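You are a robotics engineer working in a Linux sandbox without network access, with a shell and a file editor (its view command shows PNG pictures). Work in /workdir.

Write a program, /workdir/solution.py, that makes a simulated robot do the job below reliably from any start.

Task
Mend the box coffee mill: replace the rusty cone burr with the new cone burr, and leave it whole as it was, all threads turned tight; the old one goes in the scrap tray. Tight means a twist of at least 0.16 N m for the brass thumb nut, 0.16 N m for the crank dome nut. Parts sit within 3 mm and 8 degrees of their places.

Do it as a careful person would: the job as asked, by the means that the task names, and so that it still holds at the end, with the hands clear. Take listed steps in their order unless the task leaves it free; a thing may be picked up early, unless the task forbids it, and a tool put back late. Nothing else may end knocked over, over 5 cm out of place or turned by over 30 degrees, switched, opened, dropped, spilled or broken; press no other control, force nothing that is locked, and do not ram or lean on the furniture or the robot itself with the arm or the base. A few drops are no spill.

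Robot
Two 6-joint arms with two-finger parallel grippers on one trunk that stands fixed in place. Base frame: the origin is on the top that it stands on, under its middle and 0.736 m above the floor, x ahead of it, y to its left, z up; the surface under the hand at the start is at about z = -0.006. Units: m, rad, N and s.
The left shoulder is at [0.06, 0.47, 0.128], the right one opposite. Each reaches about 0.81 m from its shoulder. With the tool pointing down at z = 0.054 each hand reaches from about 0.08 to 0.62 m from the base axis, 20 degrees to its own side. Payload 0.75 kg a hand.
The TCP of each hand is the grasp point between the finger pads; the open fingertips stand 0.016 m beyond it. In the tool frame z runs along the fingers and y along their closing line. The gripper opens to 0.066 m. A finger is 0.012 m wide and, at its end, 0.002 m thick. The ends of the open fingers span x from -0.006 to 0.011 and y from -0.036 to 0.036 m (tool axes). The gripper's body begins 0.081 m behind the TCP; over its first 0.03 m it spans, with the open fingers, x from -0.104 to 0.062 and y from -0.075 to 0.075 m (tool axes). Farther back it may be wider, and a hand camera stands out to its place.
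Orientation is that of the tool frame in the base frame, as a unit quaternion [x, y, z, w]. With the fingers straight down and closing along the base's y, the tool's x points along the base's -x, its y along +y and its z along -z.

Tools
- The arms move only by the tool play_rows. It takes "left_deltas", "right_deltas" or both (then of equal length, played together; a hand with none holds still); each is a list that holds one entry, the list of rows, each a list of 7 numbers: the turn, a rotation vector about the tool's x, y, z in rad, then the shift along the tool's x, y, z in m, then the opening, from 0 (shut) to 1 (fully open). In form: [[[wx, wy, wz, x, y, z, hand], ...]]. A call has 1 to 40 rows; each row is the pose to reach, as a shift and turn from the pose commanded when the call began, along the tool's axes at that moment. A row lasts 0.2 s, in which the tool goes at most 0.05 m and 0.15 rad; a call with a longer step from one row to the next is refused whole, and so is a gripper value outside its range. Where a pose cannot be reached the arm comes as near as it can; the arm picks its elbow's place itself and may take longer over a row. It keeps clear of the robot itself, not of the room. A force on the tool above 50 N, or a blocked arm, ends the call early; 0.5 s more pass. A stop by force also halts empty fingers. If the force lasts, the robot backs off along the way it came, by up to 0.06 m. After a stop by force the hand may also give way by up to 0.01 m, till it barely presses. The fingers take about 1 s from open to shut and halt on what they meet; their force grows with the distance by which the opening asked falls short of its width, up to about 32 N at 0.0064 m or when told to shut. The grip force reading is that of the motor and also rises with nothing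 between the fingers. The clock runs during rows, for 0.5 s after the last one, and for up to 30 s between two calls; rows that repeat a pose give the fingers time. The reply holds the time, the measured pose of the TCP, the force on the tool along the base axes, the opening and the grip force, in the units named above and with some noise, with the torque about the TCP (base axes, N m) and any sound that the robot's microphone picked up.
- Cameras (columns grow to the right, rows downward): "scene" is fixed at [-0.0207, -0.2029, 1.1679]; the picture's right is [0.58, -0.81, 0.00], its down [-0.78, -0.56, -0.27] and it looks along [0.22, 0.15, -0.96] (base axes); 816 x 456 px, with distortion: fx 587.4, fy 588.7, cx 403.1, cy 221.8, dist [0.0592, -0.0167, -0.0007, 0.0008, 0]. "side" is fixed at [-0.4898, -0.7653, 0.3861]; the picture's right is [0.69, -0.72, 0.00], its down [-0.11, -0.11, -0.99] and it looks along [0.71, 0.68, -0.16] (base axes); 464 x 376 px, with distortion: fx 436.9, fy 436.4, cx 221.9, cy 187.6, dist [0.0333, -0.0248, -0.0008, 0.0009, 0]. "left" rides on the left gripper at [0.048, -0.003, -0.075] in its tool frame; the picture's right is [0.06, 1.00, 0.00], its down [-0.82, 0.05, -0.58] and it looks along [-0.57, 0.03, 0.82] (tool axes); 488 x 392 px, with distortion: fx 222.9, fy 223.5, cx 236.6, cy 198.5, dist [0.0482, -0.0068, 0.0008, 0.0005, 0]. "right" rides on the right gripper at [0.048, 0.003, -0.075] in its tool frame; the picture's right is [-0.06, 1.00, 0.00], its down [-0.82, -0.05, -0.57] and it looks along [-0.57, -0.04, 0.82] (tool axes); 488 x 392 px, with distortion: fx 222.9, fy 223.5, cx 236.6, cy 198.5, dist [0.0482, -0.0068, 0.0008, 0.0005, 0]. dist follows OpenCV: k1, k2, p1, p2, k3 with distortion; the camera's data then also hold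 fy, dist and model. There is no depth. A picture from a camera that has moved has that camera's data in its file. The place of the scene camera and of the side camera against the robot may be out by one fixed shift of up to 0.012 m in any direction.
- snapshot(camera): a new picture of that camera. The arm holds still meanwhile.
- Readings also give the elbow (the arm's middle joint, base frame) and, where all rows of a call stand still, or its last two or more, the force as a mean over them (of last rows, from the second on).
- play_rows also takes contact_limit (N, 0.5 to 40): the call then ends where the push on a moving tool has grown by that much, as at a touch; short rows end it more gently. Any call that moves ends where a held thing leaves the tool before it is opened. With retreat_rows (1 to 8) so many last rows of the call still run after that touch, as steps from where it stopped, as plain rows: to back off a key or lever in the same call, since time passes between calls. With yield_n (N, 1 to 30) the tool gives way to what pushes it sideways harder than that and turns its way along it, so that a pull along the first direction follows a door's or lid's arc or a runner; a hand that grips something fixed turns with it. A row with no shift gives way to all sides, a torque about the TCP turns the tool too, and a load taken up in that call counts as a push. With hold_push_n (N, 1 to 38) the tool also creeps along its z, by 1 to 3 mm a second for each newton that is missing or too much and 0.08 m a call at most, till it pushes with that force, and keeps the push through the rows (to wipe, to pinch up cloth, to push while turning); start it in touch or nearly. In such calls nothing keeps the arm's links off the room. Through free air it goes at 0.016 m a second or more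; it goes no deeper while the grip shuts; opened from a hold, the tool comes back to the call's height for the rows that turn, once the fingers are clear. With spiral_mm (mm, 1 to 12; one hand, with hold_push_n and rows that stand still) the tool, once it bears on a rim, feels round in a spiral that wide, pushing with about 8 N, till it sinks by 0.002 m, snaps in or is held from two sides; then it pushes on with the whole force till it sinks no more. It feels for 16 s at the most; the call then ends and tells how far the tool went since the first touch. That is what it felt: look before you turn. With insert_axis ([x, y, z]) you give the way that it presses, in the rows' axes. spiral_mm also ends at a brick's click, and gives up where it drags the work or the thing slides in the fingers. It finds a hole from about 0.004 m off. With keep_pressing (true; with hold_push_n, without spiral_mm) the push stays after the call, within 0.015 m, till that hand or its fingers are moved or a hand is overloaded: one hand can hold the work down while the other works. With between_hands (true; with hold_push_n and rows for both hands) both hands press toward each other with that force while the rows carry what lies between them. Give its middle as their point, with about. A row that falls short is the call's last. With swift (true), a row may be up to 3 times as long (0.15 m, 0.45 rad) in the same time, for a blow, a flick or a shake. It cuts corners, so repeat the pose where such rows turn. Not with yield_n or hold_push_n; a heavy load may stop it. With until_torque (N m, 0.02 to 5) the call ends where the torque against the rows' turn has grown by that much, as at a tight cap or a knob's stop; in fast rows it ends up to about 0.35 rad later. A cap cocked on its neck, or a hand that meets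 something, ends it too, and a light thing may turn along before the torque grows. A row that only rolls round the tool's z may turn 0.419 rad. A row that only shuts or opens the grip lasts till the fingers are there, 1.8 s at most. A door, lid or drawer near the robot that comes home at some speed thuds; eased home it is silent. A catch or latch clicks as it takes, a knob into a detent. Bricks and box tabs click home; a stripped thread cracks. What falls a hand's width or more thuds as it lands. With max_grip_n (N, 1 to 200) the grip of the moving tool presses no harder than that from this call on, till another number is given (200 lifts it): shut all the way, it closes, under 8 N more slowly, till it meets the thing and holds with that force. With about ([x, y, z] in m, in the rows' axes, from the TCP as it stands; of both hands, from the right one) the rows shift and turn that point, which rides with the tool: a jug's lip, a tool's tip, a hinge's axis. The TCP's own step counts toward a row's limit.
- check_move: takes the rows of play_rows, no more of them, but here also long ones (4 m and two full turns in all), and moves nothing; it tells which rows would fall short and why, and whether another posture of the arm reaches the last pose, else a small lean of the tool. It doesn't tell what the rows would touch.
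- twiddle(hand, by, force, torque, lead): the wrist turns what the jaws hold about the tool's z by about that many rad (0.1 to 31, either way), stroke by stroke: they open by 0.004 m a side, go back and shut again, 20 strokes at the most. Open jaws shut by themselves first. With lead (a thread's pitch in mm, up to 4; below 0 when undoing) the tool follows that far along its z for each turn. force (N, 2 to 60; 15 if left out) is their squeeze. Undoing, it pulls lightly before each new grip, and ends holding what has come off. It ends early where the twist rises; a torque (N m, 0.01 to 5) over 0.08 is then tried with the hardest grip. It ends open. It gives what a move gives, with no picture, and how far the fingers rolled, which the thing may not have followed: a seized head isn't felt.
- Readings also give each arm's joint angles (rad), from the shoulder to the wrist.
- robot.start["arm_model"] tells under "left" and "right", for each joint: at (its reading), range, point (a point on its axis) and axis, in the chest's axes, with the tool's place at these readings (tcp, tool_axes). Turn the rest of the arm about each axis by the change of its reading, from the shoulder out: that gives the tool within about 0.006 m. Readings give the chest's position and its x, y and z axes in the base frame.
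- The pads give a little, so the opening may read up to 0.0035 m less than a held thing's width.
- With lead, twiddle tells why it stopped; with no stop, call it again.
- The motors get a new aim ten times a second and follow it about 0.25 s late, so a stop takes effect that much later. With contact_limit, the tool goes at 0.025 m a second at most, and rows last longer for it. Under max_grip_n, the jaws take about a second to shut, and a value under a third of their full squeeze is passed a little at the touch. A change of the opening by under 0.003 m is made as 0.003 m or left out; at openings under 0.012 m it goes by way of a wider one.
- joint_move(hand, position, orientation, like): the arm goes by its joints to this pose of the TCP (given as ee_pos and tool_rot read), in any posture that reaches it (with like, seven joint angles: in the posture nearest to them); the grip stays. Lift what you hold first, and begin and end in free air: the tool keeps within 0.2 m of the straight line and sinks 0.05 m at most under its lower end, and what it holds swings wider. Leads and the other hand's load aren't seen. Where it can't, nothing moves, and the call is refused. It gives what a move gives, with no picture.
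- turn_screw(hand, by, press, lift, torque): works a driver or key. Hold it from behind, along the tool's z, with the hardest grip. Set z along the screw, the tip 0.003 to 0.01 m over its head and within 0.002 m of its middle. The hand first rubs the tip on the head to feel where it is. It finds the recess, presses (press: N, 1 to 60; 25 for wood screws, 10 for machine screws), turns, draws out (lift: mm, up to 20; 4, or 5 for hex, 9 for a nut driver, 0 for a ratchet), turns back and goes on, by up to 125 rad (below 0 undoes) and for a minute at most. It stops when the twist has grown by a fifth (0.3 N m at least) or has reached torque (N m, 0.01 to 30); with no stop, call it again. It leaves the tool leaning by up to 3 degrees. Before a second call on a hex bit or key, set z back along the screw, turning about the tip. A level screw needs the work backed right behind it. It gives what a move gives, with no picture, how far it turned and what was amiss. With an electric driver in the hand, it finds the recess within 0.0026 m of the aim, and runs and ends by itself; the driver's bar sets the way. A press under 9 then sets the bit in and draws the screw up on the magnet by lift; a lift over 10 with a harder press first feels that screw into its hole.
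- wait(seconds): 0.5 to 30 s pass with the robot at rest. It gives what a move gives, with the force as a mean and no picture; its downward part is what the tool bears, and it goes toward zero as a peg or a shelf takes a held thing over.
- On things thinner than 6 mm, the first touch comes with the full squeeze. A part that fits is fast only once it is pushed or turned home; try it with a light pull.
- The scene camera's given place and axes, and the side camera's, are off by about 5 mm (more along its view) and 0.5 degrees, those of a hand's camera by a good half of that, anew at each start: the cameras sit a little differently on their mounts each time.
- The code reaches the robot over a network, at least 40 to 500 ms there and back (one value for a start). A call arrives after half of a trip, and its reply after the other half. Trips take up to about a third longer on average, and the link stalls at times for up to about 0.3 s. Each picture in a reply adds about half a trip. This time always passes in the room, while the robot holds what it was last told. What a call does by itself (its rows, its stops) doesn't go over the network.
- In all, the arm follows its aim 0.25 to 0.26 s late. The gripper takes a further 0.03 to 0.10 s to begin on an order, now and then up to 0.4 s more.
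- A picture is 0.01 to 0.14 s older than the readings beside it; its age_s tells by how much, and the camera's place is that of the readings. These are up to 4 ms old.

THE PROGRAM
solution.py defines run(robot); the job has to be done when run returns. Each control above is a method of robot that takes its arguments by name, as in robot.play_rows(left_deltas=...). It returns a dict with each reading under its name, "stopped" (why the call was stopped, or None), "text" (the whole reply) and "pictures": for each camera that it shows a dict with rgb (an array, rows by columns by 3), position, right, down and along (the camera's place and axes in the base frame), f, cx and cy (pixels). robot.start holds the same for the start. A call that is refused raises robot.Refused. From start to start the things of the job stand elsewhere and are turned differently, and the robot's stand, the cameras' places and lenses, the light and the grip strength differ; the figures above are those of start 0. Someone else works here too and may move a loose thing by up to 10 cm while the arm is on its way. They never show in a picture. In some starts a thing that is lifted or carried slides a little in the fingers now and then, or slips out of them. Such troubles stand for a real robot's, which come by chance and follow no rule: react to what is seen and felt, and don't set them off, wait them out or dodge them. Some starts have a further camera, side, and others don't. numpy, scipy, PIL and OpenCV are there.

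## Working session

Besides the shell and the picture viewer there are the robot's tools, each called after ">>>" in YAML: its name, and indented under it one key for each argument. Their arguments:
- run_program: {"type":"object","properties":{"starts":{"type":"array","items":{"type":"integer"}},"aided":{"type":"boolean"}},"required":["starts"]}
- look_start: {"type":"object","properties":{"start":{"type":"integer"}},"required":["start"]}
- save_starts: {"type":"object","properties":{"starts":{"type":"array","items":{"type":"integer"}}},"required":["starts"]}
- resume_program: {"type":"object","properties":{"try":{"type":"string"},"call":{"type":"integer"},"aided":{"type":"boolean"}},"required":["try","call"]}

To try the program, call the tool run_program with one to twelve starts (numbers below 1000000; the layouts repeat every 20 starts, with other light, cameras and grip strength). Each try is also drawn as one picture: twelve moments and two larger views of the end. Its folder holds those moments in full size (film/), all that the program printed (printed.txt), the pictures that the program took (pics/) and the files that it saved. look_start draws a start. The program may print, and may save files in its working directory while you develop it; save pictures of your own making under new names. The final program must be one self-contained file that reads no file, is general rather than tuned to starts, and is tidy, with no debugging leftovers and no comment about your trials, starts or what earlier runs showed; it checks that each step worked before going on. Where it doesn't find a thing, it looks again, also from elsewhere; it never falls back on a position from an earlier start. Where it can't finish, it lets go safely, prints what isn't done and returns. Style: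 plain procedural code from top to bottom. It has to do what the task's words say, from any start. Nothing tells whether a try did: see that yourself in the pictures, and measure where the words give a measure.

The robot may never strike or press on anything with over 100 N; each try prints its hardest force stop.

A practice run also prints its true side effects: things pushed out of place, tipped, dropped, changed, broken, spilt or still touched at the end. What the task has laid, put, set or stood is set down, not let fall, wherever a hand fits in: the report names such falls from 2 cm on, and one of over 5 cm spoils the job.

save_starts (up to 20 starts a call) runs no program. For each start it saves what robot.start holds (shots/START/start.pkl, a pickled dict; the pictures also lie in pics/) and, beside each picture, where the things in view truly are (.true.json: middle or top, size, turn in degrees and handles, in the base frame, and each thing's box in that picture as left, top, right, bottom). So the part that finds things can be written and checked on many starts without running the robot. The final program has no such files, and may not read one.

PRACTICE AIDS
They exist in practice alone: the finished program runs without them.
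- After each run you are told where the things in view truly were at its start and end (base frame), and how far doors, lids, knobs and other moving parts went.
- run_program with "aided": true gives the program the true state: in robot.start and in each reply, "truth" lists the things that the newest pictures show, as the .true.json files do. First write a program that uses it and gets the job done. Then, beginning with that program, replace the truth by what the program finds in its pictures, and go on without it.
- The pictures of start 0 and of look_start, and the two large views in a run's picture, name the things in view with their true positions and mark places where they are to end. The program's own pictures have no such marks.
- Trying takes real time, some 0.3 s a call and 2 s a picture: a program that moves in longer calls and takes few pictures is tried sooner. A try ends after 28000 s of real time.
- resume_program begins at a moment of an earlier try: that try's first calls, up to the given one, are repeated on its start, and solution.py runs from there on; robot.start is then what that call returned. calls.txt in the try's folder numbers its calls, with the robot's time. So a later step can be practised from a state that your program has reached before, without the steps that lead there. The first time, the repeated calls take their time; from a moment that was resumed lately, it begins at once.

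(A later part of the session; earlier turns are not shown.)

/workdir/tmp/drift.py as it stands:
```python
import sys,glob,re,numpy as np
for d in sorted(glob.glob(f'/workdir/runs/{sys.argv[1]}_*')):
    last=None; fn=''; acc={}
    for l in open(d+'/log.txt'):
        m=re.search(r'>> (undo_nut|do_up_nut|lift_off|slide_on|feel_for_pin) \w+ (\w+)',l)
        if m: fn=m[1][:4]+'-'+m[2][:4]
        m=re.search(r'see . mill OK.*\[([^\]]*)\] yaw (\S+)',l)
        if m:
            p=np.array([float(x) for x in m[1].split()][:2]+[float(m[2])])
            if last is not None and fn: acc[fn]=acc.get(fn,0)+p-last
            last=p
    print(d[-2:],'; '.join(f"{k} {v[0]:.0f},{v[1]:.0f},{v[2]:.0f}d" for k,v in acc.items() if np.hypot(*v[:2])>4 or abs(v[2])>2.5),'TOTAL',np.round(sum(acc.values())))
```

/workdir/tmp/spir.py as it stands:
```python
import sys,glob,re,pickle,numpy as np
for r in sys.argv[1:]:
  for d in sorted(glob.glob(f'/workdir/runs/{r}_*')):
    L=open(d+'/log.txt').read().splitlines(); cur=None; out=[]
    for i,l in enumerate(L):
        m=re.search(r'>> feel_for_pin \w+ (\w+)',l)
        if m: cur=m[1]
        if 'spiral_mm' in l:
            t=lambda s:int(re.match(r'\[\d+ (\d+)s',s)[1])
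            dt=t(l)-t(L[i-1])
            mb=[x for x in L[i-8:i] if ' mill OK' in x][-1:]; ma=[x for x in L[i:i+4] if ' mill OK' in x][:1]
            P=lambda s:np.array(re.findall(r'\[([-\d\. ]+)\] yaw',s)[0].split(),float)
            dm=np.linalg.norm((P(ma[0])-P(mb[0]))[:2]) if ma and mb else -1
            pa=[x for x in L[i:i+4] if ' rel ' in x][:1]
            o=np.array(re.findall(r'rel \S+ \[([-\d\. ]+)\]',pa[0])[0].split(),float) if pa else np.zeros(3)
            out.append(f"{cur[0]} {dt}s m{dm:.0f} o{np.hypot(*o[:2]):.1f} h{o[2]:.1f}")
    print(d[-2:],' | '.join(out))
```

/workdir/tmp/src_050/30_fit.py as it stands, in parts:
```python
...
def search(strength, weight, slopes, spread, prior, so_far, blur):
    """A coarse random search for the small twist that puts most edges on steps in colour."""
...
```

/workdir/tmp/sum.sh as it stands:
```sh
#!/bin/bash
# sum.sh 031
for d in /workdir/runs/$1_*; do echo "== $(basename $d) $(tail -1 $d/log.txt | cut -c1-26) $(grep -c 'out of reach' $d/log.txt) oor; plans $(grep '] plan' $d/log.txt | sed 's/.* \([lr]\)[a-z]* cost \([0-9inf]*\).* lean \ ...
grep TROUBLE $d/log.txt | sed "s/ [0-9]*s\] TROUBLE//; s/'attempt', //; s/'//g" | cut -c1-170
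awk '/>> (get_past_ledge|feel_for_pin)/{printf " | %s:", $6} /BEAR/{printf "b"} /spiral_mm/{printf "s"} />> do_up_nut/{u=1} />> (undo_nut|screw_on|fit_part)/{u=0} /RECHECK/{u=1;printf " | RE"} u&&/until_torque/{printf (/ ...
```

```bash
cd /workdir && tmp/sum.sh 050 | cut -c1-330; python3 tmp/drift.py 050; python3 tmp/spir.py 050
```

```text
== 050_start100 [911 1800s] real 2798.0061 0 oor; plans l8 l11 l13 r12 l27/24 l26/13 l21/10 l14 l15/10 l14/10 l12/13 l11 r10 l8 l7 
[325 the hopper sticks on the mill [put_aside, pick_up, lift_off]
 | new:bbbbbbbbbbbbbbbbbbbbbbbb | hopper:bbbbb | near:ss...........! 0 [22 25 21 14 8 27 38 35] | far:s..........! 0 [9 9 5 9 19 18 20 20] 0 [24 20 7 17 24 32 36] | crank:s | dome:s..........! 0 [10 11 16 10 1 13 18 29] 0 [35 44]
== 050_start102 [405 791s] real 1473.78508 0 oor; plans r11 l11 l13 r22 
[276 the far thumb nut does not come clear of the mill [put_aside, pick_up, lift_off]
[300 the far thumb nut does not come clear of the mill [recover, clear_hands, lift_off]
[324 the far thumb nut does not come clear of the mill [recover, clear_hands, lift_off]
[348 the far thumb nut does not come clear of the mill [recover, clear_hands, lift_off]
[372 the far thumb nut does not come clear of the mill [recover, clear_hands, lift_off]
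[396 the far thumb nut does not come clear of the mill [recover, clear_hands, lift_off]

== 050_start103 [824 1966s] real 2878.4600 0 oor; plans l8 l10 l11 r14 r20/13 l15 l14 r30/20 l12/10 l20/10 r8/13 l9 r10 l10 l14 
[483 the ring burr is not where it was expected [fit_part, pick_up, reach_for, look]
 | new:bbbbbbbbbbbbbbbbbbb | hopper:bbbbb | near:s.........! 0 [14 13 3 17 21 25 40 39] | far:s........! 0 [12 13 14 21 17 21 24 28] 0 [5 27 30 36] | crank:s | dome:s.........! 0 [10 9 11 9 18 25 29 34] 0 [41]
== 050_start110 [810 1857s] real 2714.8191 0 oor; plans l7 l11 l20 l14 r21/13 l16/20 l13 l23/20 l11/20 r12/24 l16 l12 l8 l6 
 | new:bbbbbbbbbbbbbbbbbbb | hopper:bbbb | near:s..........! 0 [34 37 45] | far:s.........! 0 [6 10 15 10 15 16 16 22] 0 [19 6 8 28 28 27 35] | crank:s | dome:s..........! 0 [14 11 4 14 28 38 46]
== 050_start112 [284 781s] real 1093.98618 2 oor; plans l8 l10 l14 l166/90 l170/50 
[218 the near thumb nut has slipped out of the fingers [put_aside, set_down, travel, play, send]
[250 the left hand does not get to its place [put_aside, pick_up, reach_for, close_in]
[251 the left arm cannot get there [recover, clear_hands, overview, travel, play, send]
[252 the left arm cannot get there [recover, clear_hands, overview, travel, play, send]
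[270 stopped in row 4 (left hand): the force on the tool passed its limit at 64 N (the readings are from after the stop); the commanded pose is now the measured one [put_
[278 stopped in row 3 (left hand): the force on the tool passed its limit at 55 N (the readings are from after the stop); the commanded pose is now the measured one [reco

== 050_start113 [808 1715s] real 2601.2676 0 oor; plans l9 r12 l13 r17 l12/13 l13 l15/10 r17 l17/10 l9/16 l10 r12 r8 l7 
 | new:bbbbbbbbbb | hopper:bbbbb | near:s...........! 0 [18 22 28 36 41] | far:s..........! 0 [9 12 19 16 19 23 25 23] 0 [28 7 8 22 28 37] | crank:s | dome:s..........! 0 [28 33 39]
== 050_start114 [799 2031s] real 2898.6857 0 oor; plans l8 r12 l14 r17 l14/16 l13 l16 r16 l13/10 l10/24 l10 r13 r8 r17 l13 
[681 the crank is not where it was expected [fit_part, feel_for_pin, look]
 | new:bbbbb | hopper:bbbbb | near:s.........! 0 [17 24 30 30 37] | far:s........! 0 [8 6 11 12 13 17 18 16] 0 [21 23 25 27 20 30 34] | crank:sbsbs | crank:s | dome:s........! 0 [32 43]
== 050_start115 [756 1602s] real 2389.7962 0 oor; plans l7 l9 l14 r13 l15/24 l15/10 l15 r16 l12/10 l16/13 l20 r10 l10 l12 
 | new:bbbbbbbbbbbbbbbbbbbb | hopper:bbb | near:s........! 0 [17 23 22 29 46] | far:s.......! 0 [6 6 16 11 16 18 12 21] 0 [21 11 16 25 22 26 32 36] | crank:s | dome:s........! 0 [27 32 38]
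== 050_start116 [915 1968s] real 2841.1485 0 oor; plans l10 r11 r15 l13 r12 r16/24 l15/10 l17/10 r17/20 l10/10 r8/24 l10 r13 r9 r9 l8 
[242 the right hand does not get to its place [put_aside, pick_up, undo_nut, spin_nut, close_in]
[617 the near thumb nut is not where it was expected [screw_on, pick_up, reach_for, look]
 | new:bbbbbb | hopper:bbb | near:s...........! 0 [14 21 26 34 34] | far:s..........! 0 [13 7 10 11 15 16 18 22] 0 [22 28 27 30 31] | crank:s | dome:s..........! 0 [28 34 39]
== 050_start117 [1004 1988s] real 2995.870 0 oor; plans l7 l10 l12 r11 r15/16 l13 l13 r18/20 l13/10 r11/24 r15/16 l10 r10 l8 l12 r35 r38/20 r11 l7 
[534 the hopper is not where it was expected [fit_part, pick_up, reach_for, look]
[790 the crank is not where it was expected [fit_part, feel_for_pin, look]
[834 the crank has not stayed on the mill [fit_part, let_go]
[872 the right hand does not get to its place [fit_part, pick_up, pick_up, reach_for, close_in]
 | new:bbbbbbbbbbbbbbbbbbbbbbb | hopper:bb | near:s..........! 0 [18 22 32 32 15 23] 0 [1 8 18 28] | far:s.........! 0 [12 13 13 13 17 16 16 24] 0 [20 13 14 24 24 26 34 34] | crank:s | crank:s | crank:sb | dome:s.........! 0 [15 8 22 30 38 44]
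== 050_start118 [811 1935s] real 2888.9877 0 oor; plans r10 l12 r17 r17 l39/16 l19/10 l17/10 r14/20 l12/20 l13/16 l15/13 r12 r9 l10 r7 
[477 the hopper is not where it was expected [fit_part, pick_up, reach_for, look]
 | new:bbb | hopper:bbb | near:s...........! 0 [22 33 39] | far:s..........! 0 [8 8 7 15 11 18 6 13] 0 [17 20 22 22 32 23 17 0] 0 [28 24 17 6 15 36] | crank:s | dome:s..........! 0 [42 45]
== 050_start119 [980 1969s] real 2875.6172 0 oor; plans l12 r11 l12 r14 r19 r13/24 r14/20 l19/10 r27/20 r10/20 l15 r12/24 l9 r13 r11 l13 
[327 the far thumb nut sticks on the mill [put_aside, pick_up, lift_off]
[550 the ring burr is not where it was expected [fit_part, pick_up, reach_for, look]
 | new:bbb | hopper:bbb | near:s..........! 0 [14 28 28 36 39] | far:s.........! 0 [11 9 12 13 13 12 21 23] 0 [22 17 23 22 31 31 29] | crank:s | dome:s!..!.......! 0 [17 8 19 27 36 42]
00 lift-hopp -10,23,-2d; do_u-near -18,1,1d; do_u-far 0,-5,-3d TOTAL [-24.  15.  -3.]
02 lift-far 8,-26,-9d TOTAL [  5. -26.  -9.]
03 do_u-near -5,3,1d; do_u-far 8,-5,1d TOTAL [ 5. -0.  4.]
10 do_u-far 6,-2,-3d TOTAL [ 6. -1. -7.]
12  TOTAL [-2. -0.  1.]
13 undo-dome 3,-3,2d; undo-far -0,-7,-1d; do_u-far -0,7,2d; feel-cran 1,6,-0d; feel-dome 2,0,4d; do_u-dome 8,-7,-6d TOTAL [17.  1. -2.]
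14 lift-cran 4,-1,-0d; do_u-far 2,4,1d; feel-cran -5,2,0d; feel-dome 2,-1,4d; do_u-dome 5,-1,0d TOTAL [10.  0.  5.]
15 undo-dome 6,2,5d; undo-far -7,-2,-5d; feel-dome 4,2,4d; do_u-dome -0,-5,-15d TOTAL [ 11.  -3. -10.]
16 undo-near 2,-14,5d; undo-far -5,-8,-4d; lift-hopp -2,-5,-2d; slid-new -5,-17,-2d; do_u-near -13,14,-12d; do_u-far 1,14,3d; do_u-dome 1,-0,-3d TOTAL [-17. -17. -11.]
17 undo-far 2,-7,-1d; lift-hopp -2,-4,-1d; do_u-near -5,0,-0d; feel-far 9,-7,-4d; do_u-far 2,4,2d; do_u-dome -2,2,-4d TOTAL [ 5. -5. -9.]
18 do_u-near -11,6,-4d; do_u-far 4,2,2d TOTAL [-9.  7. -3.]
19 undo-dome 2,-0,4d; undo-far 8,-8,6d; slid-new -1,0,3d; do_u-near -4,3,-2d; do_u-far 1,-4,-2d; do_u-dome 5,16,7d TOTAL [14.  3. 15.]
00 n 13s m0 o10.3 h15.1 | n 7s m0 o2.8 h8.8 | f 3s m1 o1.1 h8.2 | c 21s m0 o0.7 h1.0 | d 18s m0 o0.9 h7.6
02 
03 n 12s m0 o2.0 h6.6 | f 10s m1 o1.5 h5.9 | c 20s m1 o1.2 h1.6 | d 18s m3 o0.9 h6.1
10 n 9s m0 o0.7 h6.3 | f 8s m0 o0.4 h5.3 | c 21s m1 o0.3 h0.7 | d 18s m0 o2.8 h5.4
12 
13 n 10s m1 o1.4 h7.2 | f 12s m2 o1.7 h7.3 | c 20s m5 o1.6 h-1.0 | d 18s m2 o0.7 h7.4
14 n 5s m1 o1.6 h5.9 | f 11s m0 o1.4 h5.8 | c 20s m1 o4.5 h-0.8 | c 17s m1 o6.2 h-0.9 | c 16s m0 o11.0 h6.6 | c 21s m1 o1.5 h-0.7 | d 18s m2 o1.3 h6.0
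15 n 5s m1 o1.5 h5.6 | f 19s m2 o0.8 h4.7 | c 7s m1 o2.9 h3.6 | d 18s m4 o0.5 h5.5
16 n 18s m1 o0.1 h6.6 | f 19s m2 o1.1 h7.2 | c 4s m1 o1.1 h2.7 | d 18s m1 o0.4 h6.4
17 n 7s m1 o1.7 h7.0 | f 16s m11 o0.4 h6.5 | c 20s m1 o0.4 h-1.5 | c 20s m1 o1.2 h-0.5 | c 6s m1 o3.6 h3.7 | d 18s m0 o0.2 h6.7
18 n 18s m2 o0.6 h5.6 | f 9s m1 o1.5 h7.7 | c 5s m1 o0.7 h1.5 | d 19s m0 o0.3 h7.2
19 n 8s m1 o2.0 h7.5 | f 17s m3 o1.3 h6.0 | c 8s m0 o1.6 h2.2 | d 17s m0 o0.5 h8.1
```

```bash
cd /workdir && L=runs/050_start102/log.txt; n=$(grep -n '>> undo_nut . *.*far' $L | head -1 | cut -d: -f1); n=$(grep -n '>> undo_nut .*far' $L | head -1 | cut -d: -f1); sed -n "$n,\$p" $L | awk '/TROUBLE/{c++} c<1' | grep -v 'play_rows . 4 ' | cut -c1-165 | tail -62
```

```text
[234 560s] see r mill OK  0.65 chi 0.7  [210.  -37.  -13.6] yaw -0.8 lean [0. 0.] s 0.970 
[234 560s] see r far thumb nut OK  0.57 chi 1.4  rel 0.0d [0.  0.  0.8] tilt 0.0  
[235 561s]   . play_rows r 1 [ 0.4  0.7 -0.3  2.7 -1.2 -0.7]  p [257.8 -89.  133.9] F [0.5, 1.6, -0.1] Tz -0.03 w 0.0342 q6 -0.466 
[236 570s]   . play_rows r 30 [0. 0. 0. 0. 0. 0.]  p [257.4 -90.7 134.1] F [-2.8, -5.3, -1.9] Tz 0.02 w 0.0341 q6 -0.471 
[237 570s] see r mill OK  0.65 chi 0.8  [209.8 -37.4 -13.6] yaw -1.0 lean [0. 0.] s 0.970 
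[237 570s] see r far thumb nut OK  0.58 chi 1.2  rel 0.0d [0.  0.  1.7] tilt 0.0  
[238 571s]   . play_rows r 1 [-0.4 -0.1  0.6 -2.   0.4  4.9]  p [257.1 -88.4 133.6] F [-2.3, -1.2, 1.0] Tz 0.05 w 0.0341 q6 -0.466 
[239 572s]   . play_rows r 1 [ 0.3  0.4 -0.   3.3 -0.1 -4.3]  p [256.6 -90.1 133.4] F [1.5, 3.1, -0.8] Tz -0.05 w 0.0341 q6 -0.459 
[240 580s]   . play_rows r 30 [0. 0. 0. 0. 0. 0.]  p [258.1 -90.8 132.6] F [2.9, 4.9, 1.5] Tz 0.03 w 0.0342 q6 -0.463 
[241 580s] see r mill OK  0.63 chi 0.6  [209.7 -37.6 -13.7] yaw -1.2 lean [0. 0.] s 0.970 
[241 580s] see r far thumb nut OK  0.57 chi 1.3  rel -0.0d [0.  0.  2.6] tilt 0.0  
[242 582s]   . play_rows r 1 [-0.4 -0.7 -0.2 -2.7  1.2 -0.7]  p [256.7 -90.4 132.8] F [0.3, 0.0, -0.9] Tz 0.0 w 0.0342 q6 -0.457 
[243 591s]   . play_rows r 30 [0. 0. 0. 0. 0. 0.]  p [256.2 -88.9 133.3] F [1.8, 2.5, -1.1] Tz 0.01 w 0.0344 q6 -0.469 
[244 591s] see r mill OK  0.63 chi 0.7  [209.9 -38.2 -13.7] yaw -1.1 lean [0. 0.] s 0.970 
[244 591s] see r far thumb nut OK  0.51 chi 0.6  rel -0.0d [0.  0.  2.5] tilt 0.0  
[245 592s]   . play_rows r 1 [ 0.5  0.9  0.4  2.9 -1.9  0.4]  p [258.1 -91.1 133.1] F [0.5, 0.1, -0.9] Tz 0.01 w 0.0344 q6 -0.452 
[246 601s]   . play_rows r 30 [0. 0. 0. 0. 0. 0.]  p [258.5 -92.2 133.4] F [2.2, 3.7, 0.3] Tz 0.01 w 0.0342 q6 -0.457 
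[247 601s] see r mill OK  0.62 chi 0.8  [209.7 -38.4 -13.7] yaw -1.4 lean [0. 0.] s 0.970 
[247 601s] see r far thumb nut OK  0.54 chi 0.9  rel 0.0d [0.  0.  3.1] tilt 0.0  
[248 604s]   . play_rows r 9 [  0.5  -2.1 -46.2  -2.4   2.3 -24.2]  p [255.2 -90.9 149.8] F [-0.7, 0.1, -5.3] Tz 0.0 w 0.0342 q6 -1.258 
[249 605s]   . play_rows r 1 [-1.3  0.5  0.   3.2  0.3 27.5]  p [256.1 -88.9 135.9] F [0.7, 0.8, 2.9] Tz -0.02 w 0.0342 q6 -1.26 
[250 606s]   . play_rows r 1 [ 0.4  0.5 -0.   1.2  0.6 -6.7]  p [257.2 -90.6 135.2] F [1.4, 3.6, -1.1] Tz -0.03 w 0.0342 q6 -1.262 
[250 606s] >> take_hold right far thumb nut
[251 607s]   . play_rows r 2 [0. 0. 0. 0. 0. 0.]  p [257.1 -90.9 135.2] F [2.1, 6.0, 0.6] Tz 0.0 w 0.0229 q6 -1.262 
[252 607s] see r far thumb nut OK  0.68 chi 0.6  rel -0.0d [ 0.5 -0.3  3.4] tilt 0.4  
[252 607s] >> lift_off right far thumb nut
[253 608s]   . play_rows r 2 [  0.6  -1.   -0.1  -1.8  -1.5 -14.3]  p [253.9 -91.6 140.1] F [-2.3, -2.1, -10.8] Tz -0.05 w 0.0229 q6 -1.265 
[254 608s] guess r mill OK  0.45 chi 1.4  [209.2 -40.8 -11.5] yaw -2.0 lean [-0.7  1.3] s 0.970 
[254 608s] see r mill OK  0.43 chi 5.8  [208.9 -38.5 -13. ] yaw -2.0 lean [0. 0.] s 0.969 
[255 610s]   . play_rows r 2 [-0.2  0.8  1.1  3.2  2.  -4.4]  p [253.3 -93.7 141. ] F [-1.3, 3.6, -11.0] Tz 0.02 w 0.0229 q6 -1.26 
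[256 610s] guess r mill OK  0.45 chi 1.8  [209.7 -41.6 -11.9] yaw -3.1 lean [-0.6  1.5] s 0.969 
[256 610s] see r mill OK  0.43 chi 3.3  [209.2 -38.9 -12.9] yaw -3.3 lean [0. 0.] s 0.969 
[257 612s]   . play_rows r 2 [-0.1  0.3 -0.7  1.6  2.1 -1. ]  p [253.7 -95.7 140.9] F [-0.2, 2.8, -12.0] Tz -0.05 w 0.0227 q6 -1.258 
[258 612s] guess r mill OK  0.47 chi 1.9  [209.8 -43.6 -12. ] yaw -3.7 lean [-0.1  1.8] s 0.969 
[258 612s] see r mill OK  0.42 chi 3.3  [210.1 -40.4 -12.8] yaw -3.9 lean [0. 0.] s 0.968 
[259 614s]   . play_rows r 2 [-0.5 -0.3  1.2  2.4  4.2  4.1]  p [253.1 -98.7 139.3] F [5.9, 14.1, -6.1] Tz -0.01 w 0.0227 q6 -1.253 
[260 614s] guess r mill OK  0.46 chi 1.9  [209.1 -44.5 -13.1] yaw -4.8 lean [0.6 1.4] s 0.968 
[260 614s] see r mill OK  0.42 chi 5.8  [210.3 -41.9 -12.6] yaw -4.7 lean [0. 0.] s 0.968 
[261 616s]   . play_rows r 2 [ 0.2  0.  -0.1  1.3  1.8  0.4]  p [ 252.7 -100.2  139. ] F [6.0, 14.6, -6.2] Tz 0.0 w 0.0227 q6 -1.251 
[262 616s] guess r mill OK  0.44 chi 0.9  [209.9 -43.9 -13. ] yaw -5.0 lean [0.1 0.8] s 0.968 
[262 616s] see r mill OK  0.43 chi 3.4  [210.2 -42.3 -12.6] yaw -5.0 lean [0. 0.] s 0.968 
[263 618s]   . play_rows r 2 [-0.2  0.2 -0.1  1.   0.6 -0.8]  p [ 252.6 -100.9  139.1] F [3.6, 10.0, -9.8] Tz 0.0 w 0.0227 q6 -1.251 
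[264 618s] guess r mill OK  0.45 chi 0.7  [210.3 -43.7 -12.5] yaw -5.3 lean [0.  0.8] s 0.968 
[264 618s] see r mill OK  0.44 chi 3.3  [210.5 -42.5 -12.5] yaw -5.4 lean [0. 0.] s 0.968 
[265 620s]   . play_rows r 2 [-0.6  0.3  0.   1.6  2.3  3.8]  p [ 252.6 -101.9  138.6] F [5.0, 12.3, -7.0] Tz -0.06 w 0.0227 q6 -1.251 
[266 620s] guess r mill OK  0.45 chi 0.4  [210.3 -43.2 -12.7] yaw -5.6 lean [0.4 0.4] s 0.968 
[266 620s] see r mill OK  0.43 chi 1.7  [210.8 -42.7 -12.5] yaw -5.4 lean [0. 0.] s 0.968 
[267 622s]   . play_rows r 2 [0.2 0.  1.1 0.4 0.2 0.3]  p [ 252.4 -103.4  137.3] F [5.3, 13.3, -5.8] Tz -0.01 w 0.0229 q6 -1.241 
[268 622s] guess r mill OK  0.46 chi 0.4  [210.2 -43.  -13.2] yaw -5.5 lean [ 0.3 -0.2] s 0.968 
[268 622s] see r mill OK  0.46 chi 2.9  [210.6 -43.1 -12.6] yaw -5.5 lean [0. 0.] s 0.968 
[269 624s]   . play_rows r 2 [ 0.5 -0.3 -0.  -0.9 -0.9 -1.2]  p [ 252.8 -103.7  136.9] F [5.4, 13.4, -5.5] Tz 0.05 w 0.0229 q6 -1.237 
[270 624s] guess r mill OK  0.45 chi 0.3  [210.9 -43.3 -13.2] yaw -5.4 lean [ 0.2 -0.4] s 0.968 
[270 624s] see r mill OK  0.46 chi 3.0  [211.1 -43.7 -12.7] yaw -5.3 lean [0. 0.] s 0.969 
[271 626s]   . play_rows r 2 [ 0.4 -0.4 -1.1 -1.1 -2.  -3.6]  p [ 253.2 -103.6  137.1] F [1.8, 7.4, -12.1] Tz -0.03 w 0.0229 q6 -1.251 
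[272 626s] guess r mill OK  0.47 chi 0.2  [211.  -43.6 -13.1] yaw -5.2 lean [ 0.2 -0.3] s 0.969 
[272 626s] see r mill OK  0.47 chi 2.0  [211.2 -43.9 -12.7] yaw -5.2 lean [0. 0.] s 0.969 
[273 628s]   . play_rows r 2 [-0.7  0.2  0.8  0.4  0.9  4.2]  p [ 253.1 -103.5  137.2] F [1.6, 5.0, -9.1] Tz 0.03 w 0.0227 q6 -1.246 
[274 628s] guess r mill OK  0.47 chi 0.2  [210.9 -44.  -13. ] yaw -5.3 lean [ 0.2 -0.2] s 0.969 
[274 628s] see r mill OK  0.47 chi 1.5  [211.2 -44.1 -12.8] yaw -5.3 lean [0. 0.] s 0.969 
[275 630s]   . play_rows r 2 [ 0.2 -0.1 -0.8  0.   0.  -2.2]  p [ 252.7 -103.9  137.3] F [3.6, 9.2, -9.0] Tz -0.03 w 0.0229 q6 -1.248 
[276 630s] guess r mill OK  0.46 chi 0.3  [211.  -44.6 -12.6] yaw -5.5 lean [ 0.2 -0.1] s 0.969 
[276 630s] see r mill OK  0.46 chi 1.2  [211.2 -44.8 -12.8] yaw -5.5 lean [0. 0.] s 0.969 
```

```bash
cd /workdir && cat > tmp/undo.py <<'X'
import sys,glob,re,numpy as np,collections
S=[];lifts=collections.defaultdict(list)
for r in sys.argv[1:]:
  for d in sorted(glob.glob(f'/workdir/runs/{r}_*')):
    cur=None;lift=None;spun=False
    for l in open(d+'/log.txt'):
        m=re.search(r'>> (\w+) (?:left |right )?(\w+)?',l)
        if m:
            if lift: lifts[lift[0]].append(lift[1]); lift=None
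            if m[1]=='lift_off': lift=[m[2],0]
            if m[1]=='undo_nut': cur=[d[-3:],m[2],[]]; S.append(cur)
            elif m[1]!='wring_nut': cur=None
        if lift and 'play_rows' in l: lift[1]+=1
        if re.search(r'play_rows . 30 ',l): spun=True
        m=re.search(r'see . .* nut OK.*rel \S+ \[\s*\S+\s+\S+\s+([^\]\s]+)',l)
        if m and cur and spun: cur[2].append(float(m[1])); spun=False
import pickle; pickle.dump(S,open('/workdir/tmp/undo.pkl','wb'))
for k,v in lifts.items(): print(k,sorted(collections.Counter(v).items()))
for p in('dome','near','far'):
    print(p,'final',np.percentile([s[2][-1] for s in S if s[1]==p and s[2]],[0,3,10,25,50,90,100]),'n',sorted(collections.Counter(len(s[2]) for s in S if s[1]==p).items()))
for s in sorted([s for s in S if s[2]],key=lambda s:s[2][-1])[:14]: print(*s)
X
python3 tmp/undo.py 03? 04? 050
```

```text
dome [(1, 39), (2, 7)]
crank [(2, 11), (3, 37), (4, 1)]
near [(1, 10), (2, 35), (3, 1)]
far [(1, 11), (2, 33), (3, 1), (5, 1), (12, 5)]
hopper [(5, 33), (6, 9), (7, 3)]
ring [(4, 1), (5, 33), (6, 11)]
rusty [(3, 1), (4, 2), (5, 40), (6, 2)]
new [(5, 1)]
dome final [5.3   5.6   5.8   6.525 7.3   7.95  8.3  ] n [(9, 1), (10, 2), (11, 11), (12, 10), (13, 20), (14, 1), (15, 1)]
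near final [4.2   4.276 4.72  5.55  6.1   6.88  7.7  ] n [(3, 1), (8, 6), (9, 6), (10, 13), (11, 7), (12, 14)]
far final [3.1   3.704 4.92  5.45  6.2   7.2   8.   ] n [(4, 1), (6, 1), (7, 2), (8, 1), (10, 9), (11, 12), (12, 9), (13, 9), (14, 3)]
102 far [-0.0, -0.1, 0.8, 1.7, 2.6, 2.5, 3.1]
t85 far [0.9, 1.4, 1.6, 2.2, 2.9, 3.4, 3.4]
t85 near [0.3, 0.9, 1.3, 2.3, 2.7, 3.4, 4.1, 4.2, 4.2]
115 near [0.9, 1.5, 2.3, 2.7, 3.4, 3.7, 3.9, 4.2]
119 far [2.4, 3.0, 3.4, 3.8, 4.0, 4.2]
t75 near [1.1, 1.5, 2.1, 3.0, 3.7, 4.3, 4.5, 4.4]
rt4 near [0.5, 1.3, 2.1, 2.9, 3.6, 4.4, 4.5, 4.6]
t47 near [1.2, 1.9, 2.4, 3.0, 3.5, 4.1, 4.5, 4.6]
rt9 far [-0.3, 0.2, 0.9, 1.6, 2.2, 2.9, 3.5, 4.3, 4.7, 4.8]
t45 near [0.7, 1.3, 1.9, 2.7, 3.3, 3.9, 4.3, 4.8, 4.8, 4.8]
t87 near [1.3, 1.9, 2.6, 3.2, 3.8, 4.7, 4.7, 4.8]
115 far [-0.8, -0.1, 0.5, 1.2, 2.1, 2.7, 3.3, 4.0, 5.0, 5.1, 4.8]
rt4 far [0.4, 1.0, 1.6, 2.1, 2.9, 3.6, 4.3, 4.8, 4.8, 5.0]
t45 far [1.1, 2.0, 2.7, 3.5, 4.0, 4.7, 5.0, 5.0]
```

```bash
cd /workdir && L=runs/050_start100/log.txt; n=$(grep -n '>> take_hold .*hopper' $L | head -1 | cut -d: -f1); sed -n "$n,\$p" $L | awk '/>> set_down/{c++} c<1' | cut -c1-165 | head -75
```

```text
[307 739s] >> take_hold left hopper
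[308 741s]   . play_rows l 2 [0. 0. 0. 0. 0. 0.]  p [136.8  87.5 158.6] F [1.7, -4.8, -0.4] Tz -0.25 w 0.0053 q6 -1.042 
[309 741s] see l hopper OK  0.51 chi 0.7  rel 0.4d [-0.9  0.5  0.4] tilt 0.3  
[309 741s] >> lift_off left hopper
[310 743s]   . play_rows l 2 [ 0.9 -0.3  2.9 -0.3  5.6 -8. ]  p [137.9  89.4 163.6] F [-1.3, 3.1, -7.6] Tz -0.25 w 0.0044 q6 -1.121 
[311 743s] guess l mill OK  0.39 chi 1.0  [166.8  64.1  -5.6] yaw 4.7 lean [-0.4 -0.1] s 1.060 
[311 743s] see l mill OK  0.40 chi 1.5  [166.1  63.9  -5.5] yaw 4.6 lean [0. 0.] s 1.060 
[312 744s]   . play_rows l 2 [  1.6  -0.8   4.6   2.6   3.6 -11. ]  p [140.5  91.5 172.8] F [-3.4, 0.6, -8.6] Tz 0.16 w 0.0044 q6 -1.222 
[313 744s] guess l mill OK  0.40 chi 1.1  [165.7  65.7  -5.9] yaw 3.8 lean [-0.6 -0.4] s 1.060 
[313 744s] see l mill OK  0.39 chi 2.3  [164.8  64.8  -5.5] yaw 3.8 lean [0. 0.] s 1.060 
[314 747s]   . play_rows l 3 [ -1.3   1.2  -0.9  -4.9   2.7 -15.9]  p [140.9  92.9 179.5] F [0.9, -4.2, -13.3] Tz -0.09 w 0.0044 q6 -1.183 
[315 747s] guess l mill OK  0.44 chi 1.0  [165.1  66.   -4.5] yaw 3.1 lean [-0.7  0.7] s 1.060 
[315 747s] see l mill OK  0.40 chi 3.8  [163.7  67.5  -5.6] yaw 3.4 lean [0. 0.] s 1.060 
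[316 749s]   . play_rows l 4 [ 0.3 -0.7  0.5  0.8  0.2 -9.6]  p [142.4  98.2 181.8] F [0.8, -6.4, -17.0] Tz -0.1 w 0.0044 q6 -1.21 
[317 749s] guess l mill OK  0.42 chi 2.7  [163.   73.6  -5.4] yaw 1.7 lean [-0.1  0.3] s 1.060 
[317 749s] see l mill OK JUMP(0.22) 0.42 chi 1.1 [-0.1 -0.  -1.6 -0.4  6.8  0.1] [162.8  74.6  -5.6] yaw 1.8 lean [0. 0.] s 1.060 
[318 751s]   . play_rows l 4 [ 0.8 -0.7  2.1  3.1 -5.2 -4.5]  p [144.3 103.4 185.7] F [3.4, -13.5, -14.5] Tz 0.01 w 0.0046 q6 -1.246 
[319 751s] guess l mill OK  0.40 chi 3.0  [160.2  82.5  -3.3] yaw 1.5 lean [ 1.4 -0.6] s 1.060 
[319 751s] see l mill OK  0.31 chi 5.4  [163.1  79.4  -5.6] yaw 1.1 lean [0. 0.] s 1.060 
[320 753s]   . play_rows l 4 [ 0.3 -0.1 -0.1 -1.2 -3.7 -6.4]  p [142.  108.4 189.7] F [2.5, -11.3, -16.0] Tz 0.03 w 0.0048 q6 -1.234 
[321 753s] guess l mill OK  0.39 chi 4.9  [155.   90.   -0.4] yaw 2.0 lean [ 2.3 -1.4] s 1.060 
[322 756s]   . play_rows l 9 [  0.5  -0.2   1.1  15.  -16.7  50.4]  p [130.6 110.2 159.2] F [-3.9, 4.7, 6.6] Tz -0.04 w 0.0044 q6 -1.304 
[322 756s] >> let_go left hopper mill
[323 757s]   . play_rows l 2 [0. 0. 0. 0. 0. 0.]  p [136.2 109.6 159.2] F [-0.2, 3.0, 1.7] Tz 0.01 w 0.0205 q6 -1.309 
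[324 759s]   . play_rows l 4 [ -2.   -0.3  -0.2 -14.1  14.4 -50.1]  p [139.3 111.1 203.4] F [-1.0, -1.1, -5.0] Tz 0.08 w 0.0205 q6 -1.279 
[325 759s] see l mill OK JUMP(0.06) 0.29 chi 1.4 [-0.   0.1  1.1 -8.   6.4 -0.4] [155.4  85.3  -5.7] yaw 2.2 lean [0. 0.] s 1.060 
[325 759s] see l hopper OK  0.48 chi 3.0  rel -0.1d [ 0.4 -0.4 -0.3] tilt 0.2  
[325 759s] TROUBLE the hopper sticks on the mill ['attempt', 'put_aside', 'pick_up', 'lift_off']
[325 759s] >> recover hopper
[325 759s] >> clear_hands
[326 766s]   . play_rows l 30 [ -18.9   31.9 -138.6  238.4 -145.4 -243.4]  p [245.5 445.3 319.1] F [1.2, 0.6, -5.4] Tz -0.03 w 0.0205 q6 0.192 
[327 766s] >> find_again mill
[328 772s]   . play_rows l 20 [   2.    -4.6   81.5   98.7 -350.2   35.1]  p [155.3  99.5 259.2] F [-2.1, 8.8, -4.5] Tz 0.03 w 0.066 q6 -0.047 
[329 772s] see l mill OK  0.57 chi 1.0  [155.7  86.1  -5.6] yaw 2.1 lean [0. 0.] s 1.060 
[329 772s] >> find_again hopper
[330 778s]   . play_rows l 25 [  0.6  -0.4  99.6 -20.7  21.7 -17.8]  p [177.6  80.7 279.3] F [-2.5, 10.6, -6.8] Tz 0.0 w 0.066 q6 -1.843 
[331 778s] see l mill OK  0.58 chi 0.9  [155.5  86.3  -5.6] yaw 2.2 lean [0. 0.] s 1.060 
[331 778s] see l hopper OK  0.51 chi 1.1  rel -0.0d [ 0.8 -0.8 -0. ] tilt 0.2  
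[331 778s] >> put_aside hopper
[332 788s]   . play_rows l 40 [  -3.1   -6.3  179.2   70.2 -367.5  -35.6]  p [247.6 448.  319.4] F [5.8, -1.0, 5.6] Tz 0.04 w 0.066 q6 0.171 
[333 788s] plan hopper table left cost 26.7 other 39.4 heading 47 lean 13 (array([1.2, 0.4, 1.3, 0.1, 1.7, 2. ]), np.float64(0.0))
[334 796s]   . play_rows l 27 [  -7.9    4.6  -46.3   68.  -399.    52.4]  p [187.7  52.4 237.6] F [-3.1, 13.0, -6.8] Tz -0.02 w 0.0207 q6 2.101 
[335 796s] see l mill OK  0.57 chi 0.9  [155.7  85.8  -5.6] yaw 2.1 lean [0. 0.] s 1.060 
[335 796s] see l hopper OK  0.61 chi 0.8  rel -0.1d [ 0.7 -0.9  0.3] tilt 0.3  
[336 798s]   . play_rows l 2 [ 1.3 -0.4  0.9 -3.1 -3.4 37.7]  p [188.3  56.1 192.8] F [4.4, -15.1, 3.7] Tz -0.03 w 0.0207 q6 2.08 
[337 798s] see l mill OK  0.55 chi 0.6  [155.9  85.6  -5.6] yaw 2.1 lean [0. 0.] s 1.060 
[337 798s] see l hopper OK  0.54 chi 0.3  rel -0.1d [ 0.7 -0.9  0.4] tilt 0.3  
[338 800s]   . play_rows l 1 [-0.6 -0.1  0.2  2.8 -3.9 23. ]  p [188.4  56.  175. ] F [3.3, -8.7, 3.6] Tz -0.01 w 0.0207 q6 2.07 
[339 801s]   . play_rows l 3 [-0.7 -0.2 -0.1  1.6 -3.3 20.2]  p [187.1  56.7 159.4] F [0.5, -2.1, 4.3] Tz -0.01 w 0.0207 q6 2.07 
[340 801s] see l mill OK  0.53 chi 0.7  [156.   85.5  -5.6] yaw 2.2 lean [0. 0.] s 1.060 
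[340 801s] see l hopper OK  0.50 chi 0.5  rel -0.1d [ 0.7 -0.8  0.2] tilt 0.3  
[340 801s] >> take_hold left hopper
[341 802s]   . play_rows l 1 [ 0.8  0.3 -0.1 -0.5  0.7 -7. ]  p [187.   57.3 158.3] F [1.0, -4.3, 0.1] Tz -0.03 w 0.0207 q6 2.07 
[342 803s]   . play_rows l 2 [0. 0. 0. 0. 0. 0.]  p [187.2  57.5 158.3] F [-1.2, 4.9, -0.4] Tz -0.18 w 0.0044 q6 2.056 
[343 803s] see l hopper OK  0.48 chi 0.9  rel 0.4d [-0.3  0.2  0.6] tilt 0.3  
[343 803s] >> lift_off left hopper
[344 805s]   . play_rows l 2 [-0.2 -0.9  3.9  2.8  0.2 -8.4]  p [186.7  56.2 169.1] F [-3.9, 12.9, -5.8] Tz 0.07 w 0.0044 q6 2.023 
[345 805s] guess l mill OK  0.46 chi 0.2  [155.8  85.7  -5.4] yaw 2.1 lean [ 0.  -0.2] s 1.060 
[345 805s] see l mill OK  0.46 chi 0.4  [155.9  85.4  -5.6] yaw 2.1 lean [0. 0.] s 1.060 
[346 807s]   . play_rows l 3 [ -0.    1.   -1.3  -2.4   3.2 -17.6]  p [187.   56.3 182.8] F [-1.7, 7.8, -7.5] Tz -0.01 w 0.0042 q6 2.028 
[347 807s] guess l mill OK  0.54 chi 0.3  [155.9  85.9  -5.3] yaw 2.2 lean [-0.  -0.3] s 1.060 
[347 807s] see l mill OK  0.54 chi 0.5  [155.9  85.2  -5.6] yaw 2.2 lean [0. 0.] s 1.060 
[348 809s]   . play_rows l 4 [ -0.5  -0.7   0.2   1.3   3.1 -17.7]  p [186.2  54.5 204.8] F [-4.1, 12.9, -7.9] Tz 0.01 w 0.0042 q6 2.035 
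[349 809s] guess l mill OK  0.53 chi 0.4  [156.3  85.9  -5.6] yaw 2.3 lean [-0.  -0.6] s 1.060 
[349 809s] see l mill OK  0.52 chi 1.0  [156.1  84.7  -5.6] yaw 2.2 lean [0. 0.] s 1.060 
[350 812s]   . play_rows l 7 [ -0.3   0.2  -0.4  -1.8   6.8 -34.9]  p [185.3  53.6 240.5] F [-3.7, 14.0, -10.6] Tz -0.01 w 0.0042 q6 2.044 
[351 812s] guess l mill OK  0.59 chi 0.3  [156.2  85.4  -5.5] yaw 2.3 lean [-0.1 -0.2] s 1.060 
[351 812s] see l mill OK  0.58 chi 0.6  [156.   84.8  -5.6] yaw 2.2 lean [0. 0.] s 1.060 
[352 814s]   . play_rows l 6 [ -0.4  -0.    0.   -0.7   5.1 -27.8]  p [184.2  52.3 268.4] F [-4.8, 16.1, -11.6] Tz 0.04 w 0.0042 q6 2.051 
[353 814s] guess l mill OK  0.66 chi 0.4  [155.9  85.7  -6.4] yaw 2.2 lean [ 0.1 -0.4] s 1.060 
[353 814s] see l mill OK  0.66 chi 1.0  [155.9  84.8  -5.6] yaw 2.2 lean [0. 0.] s 1.060 
```

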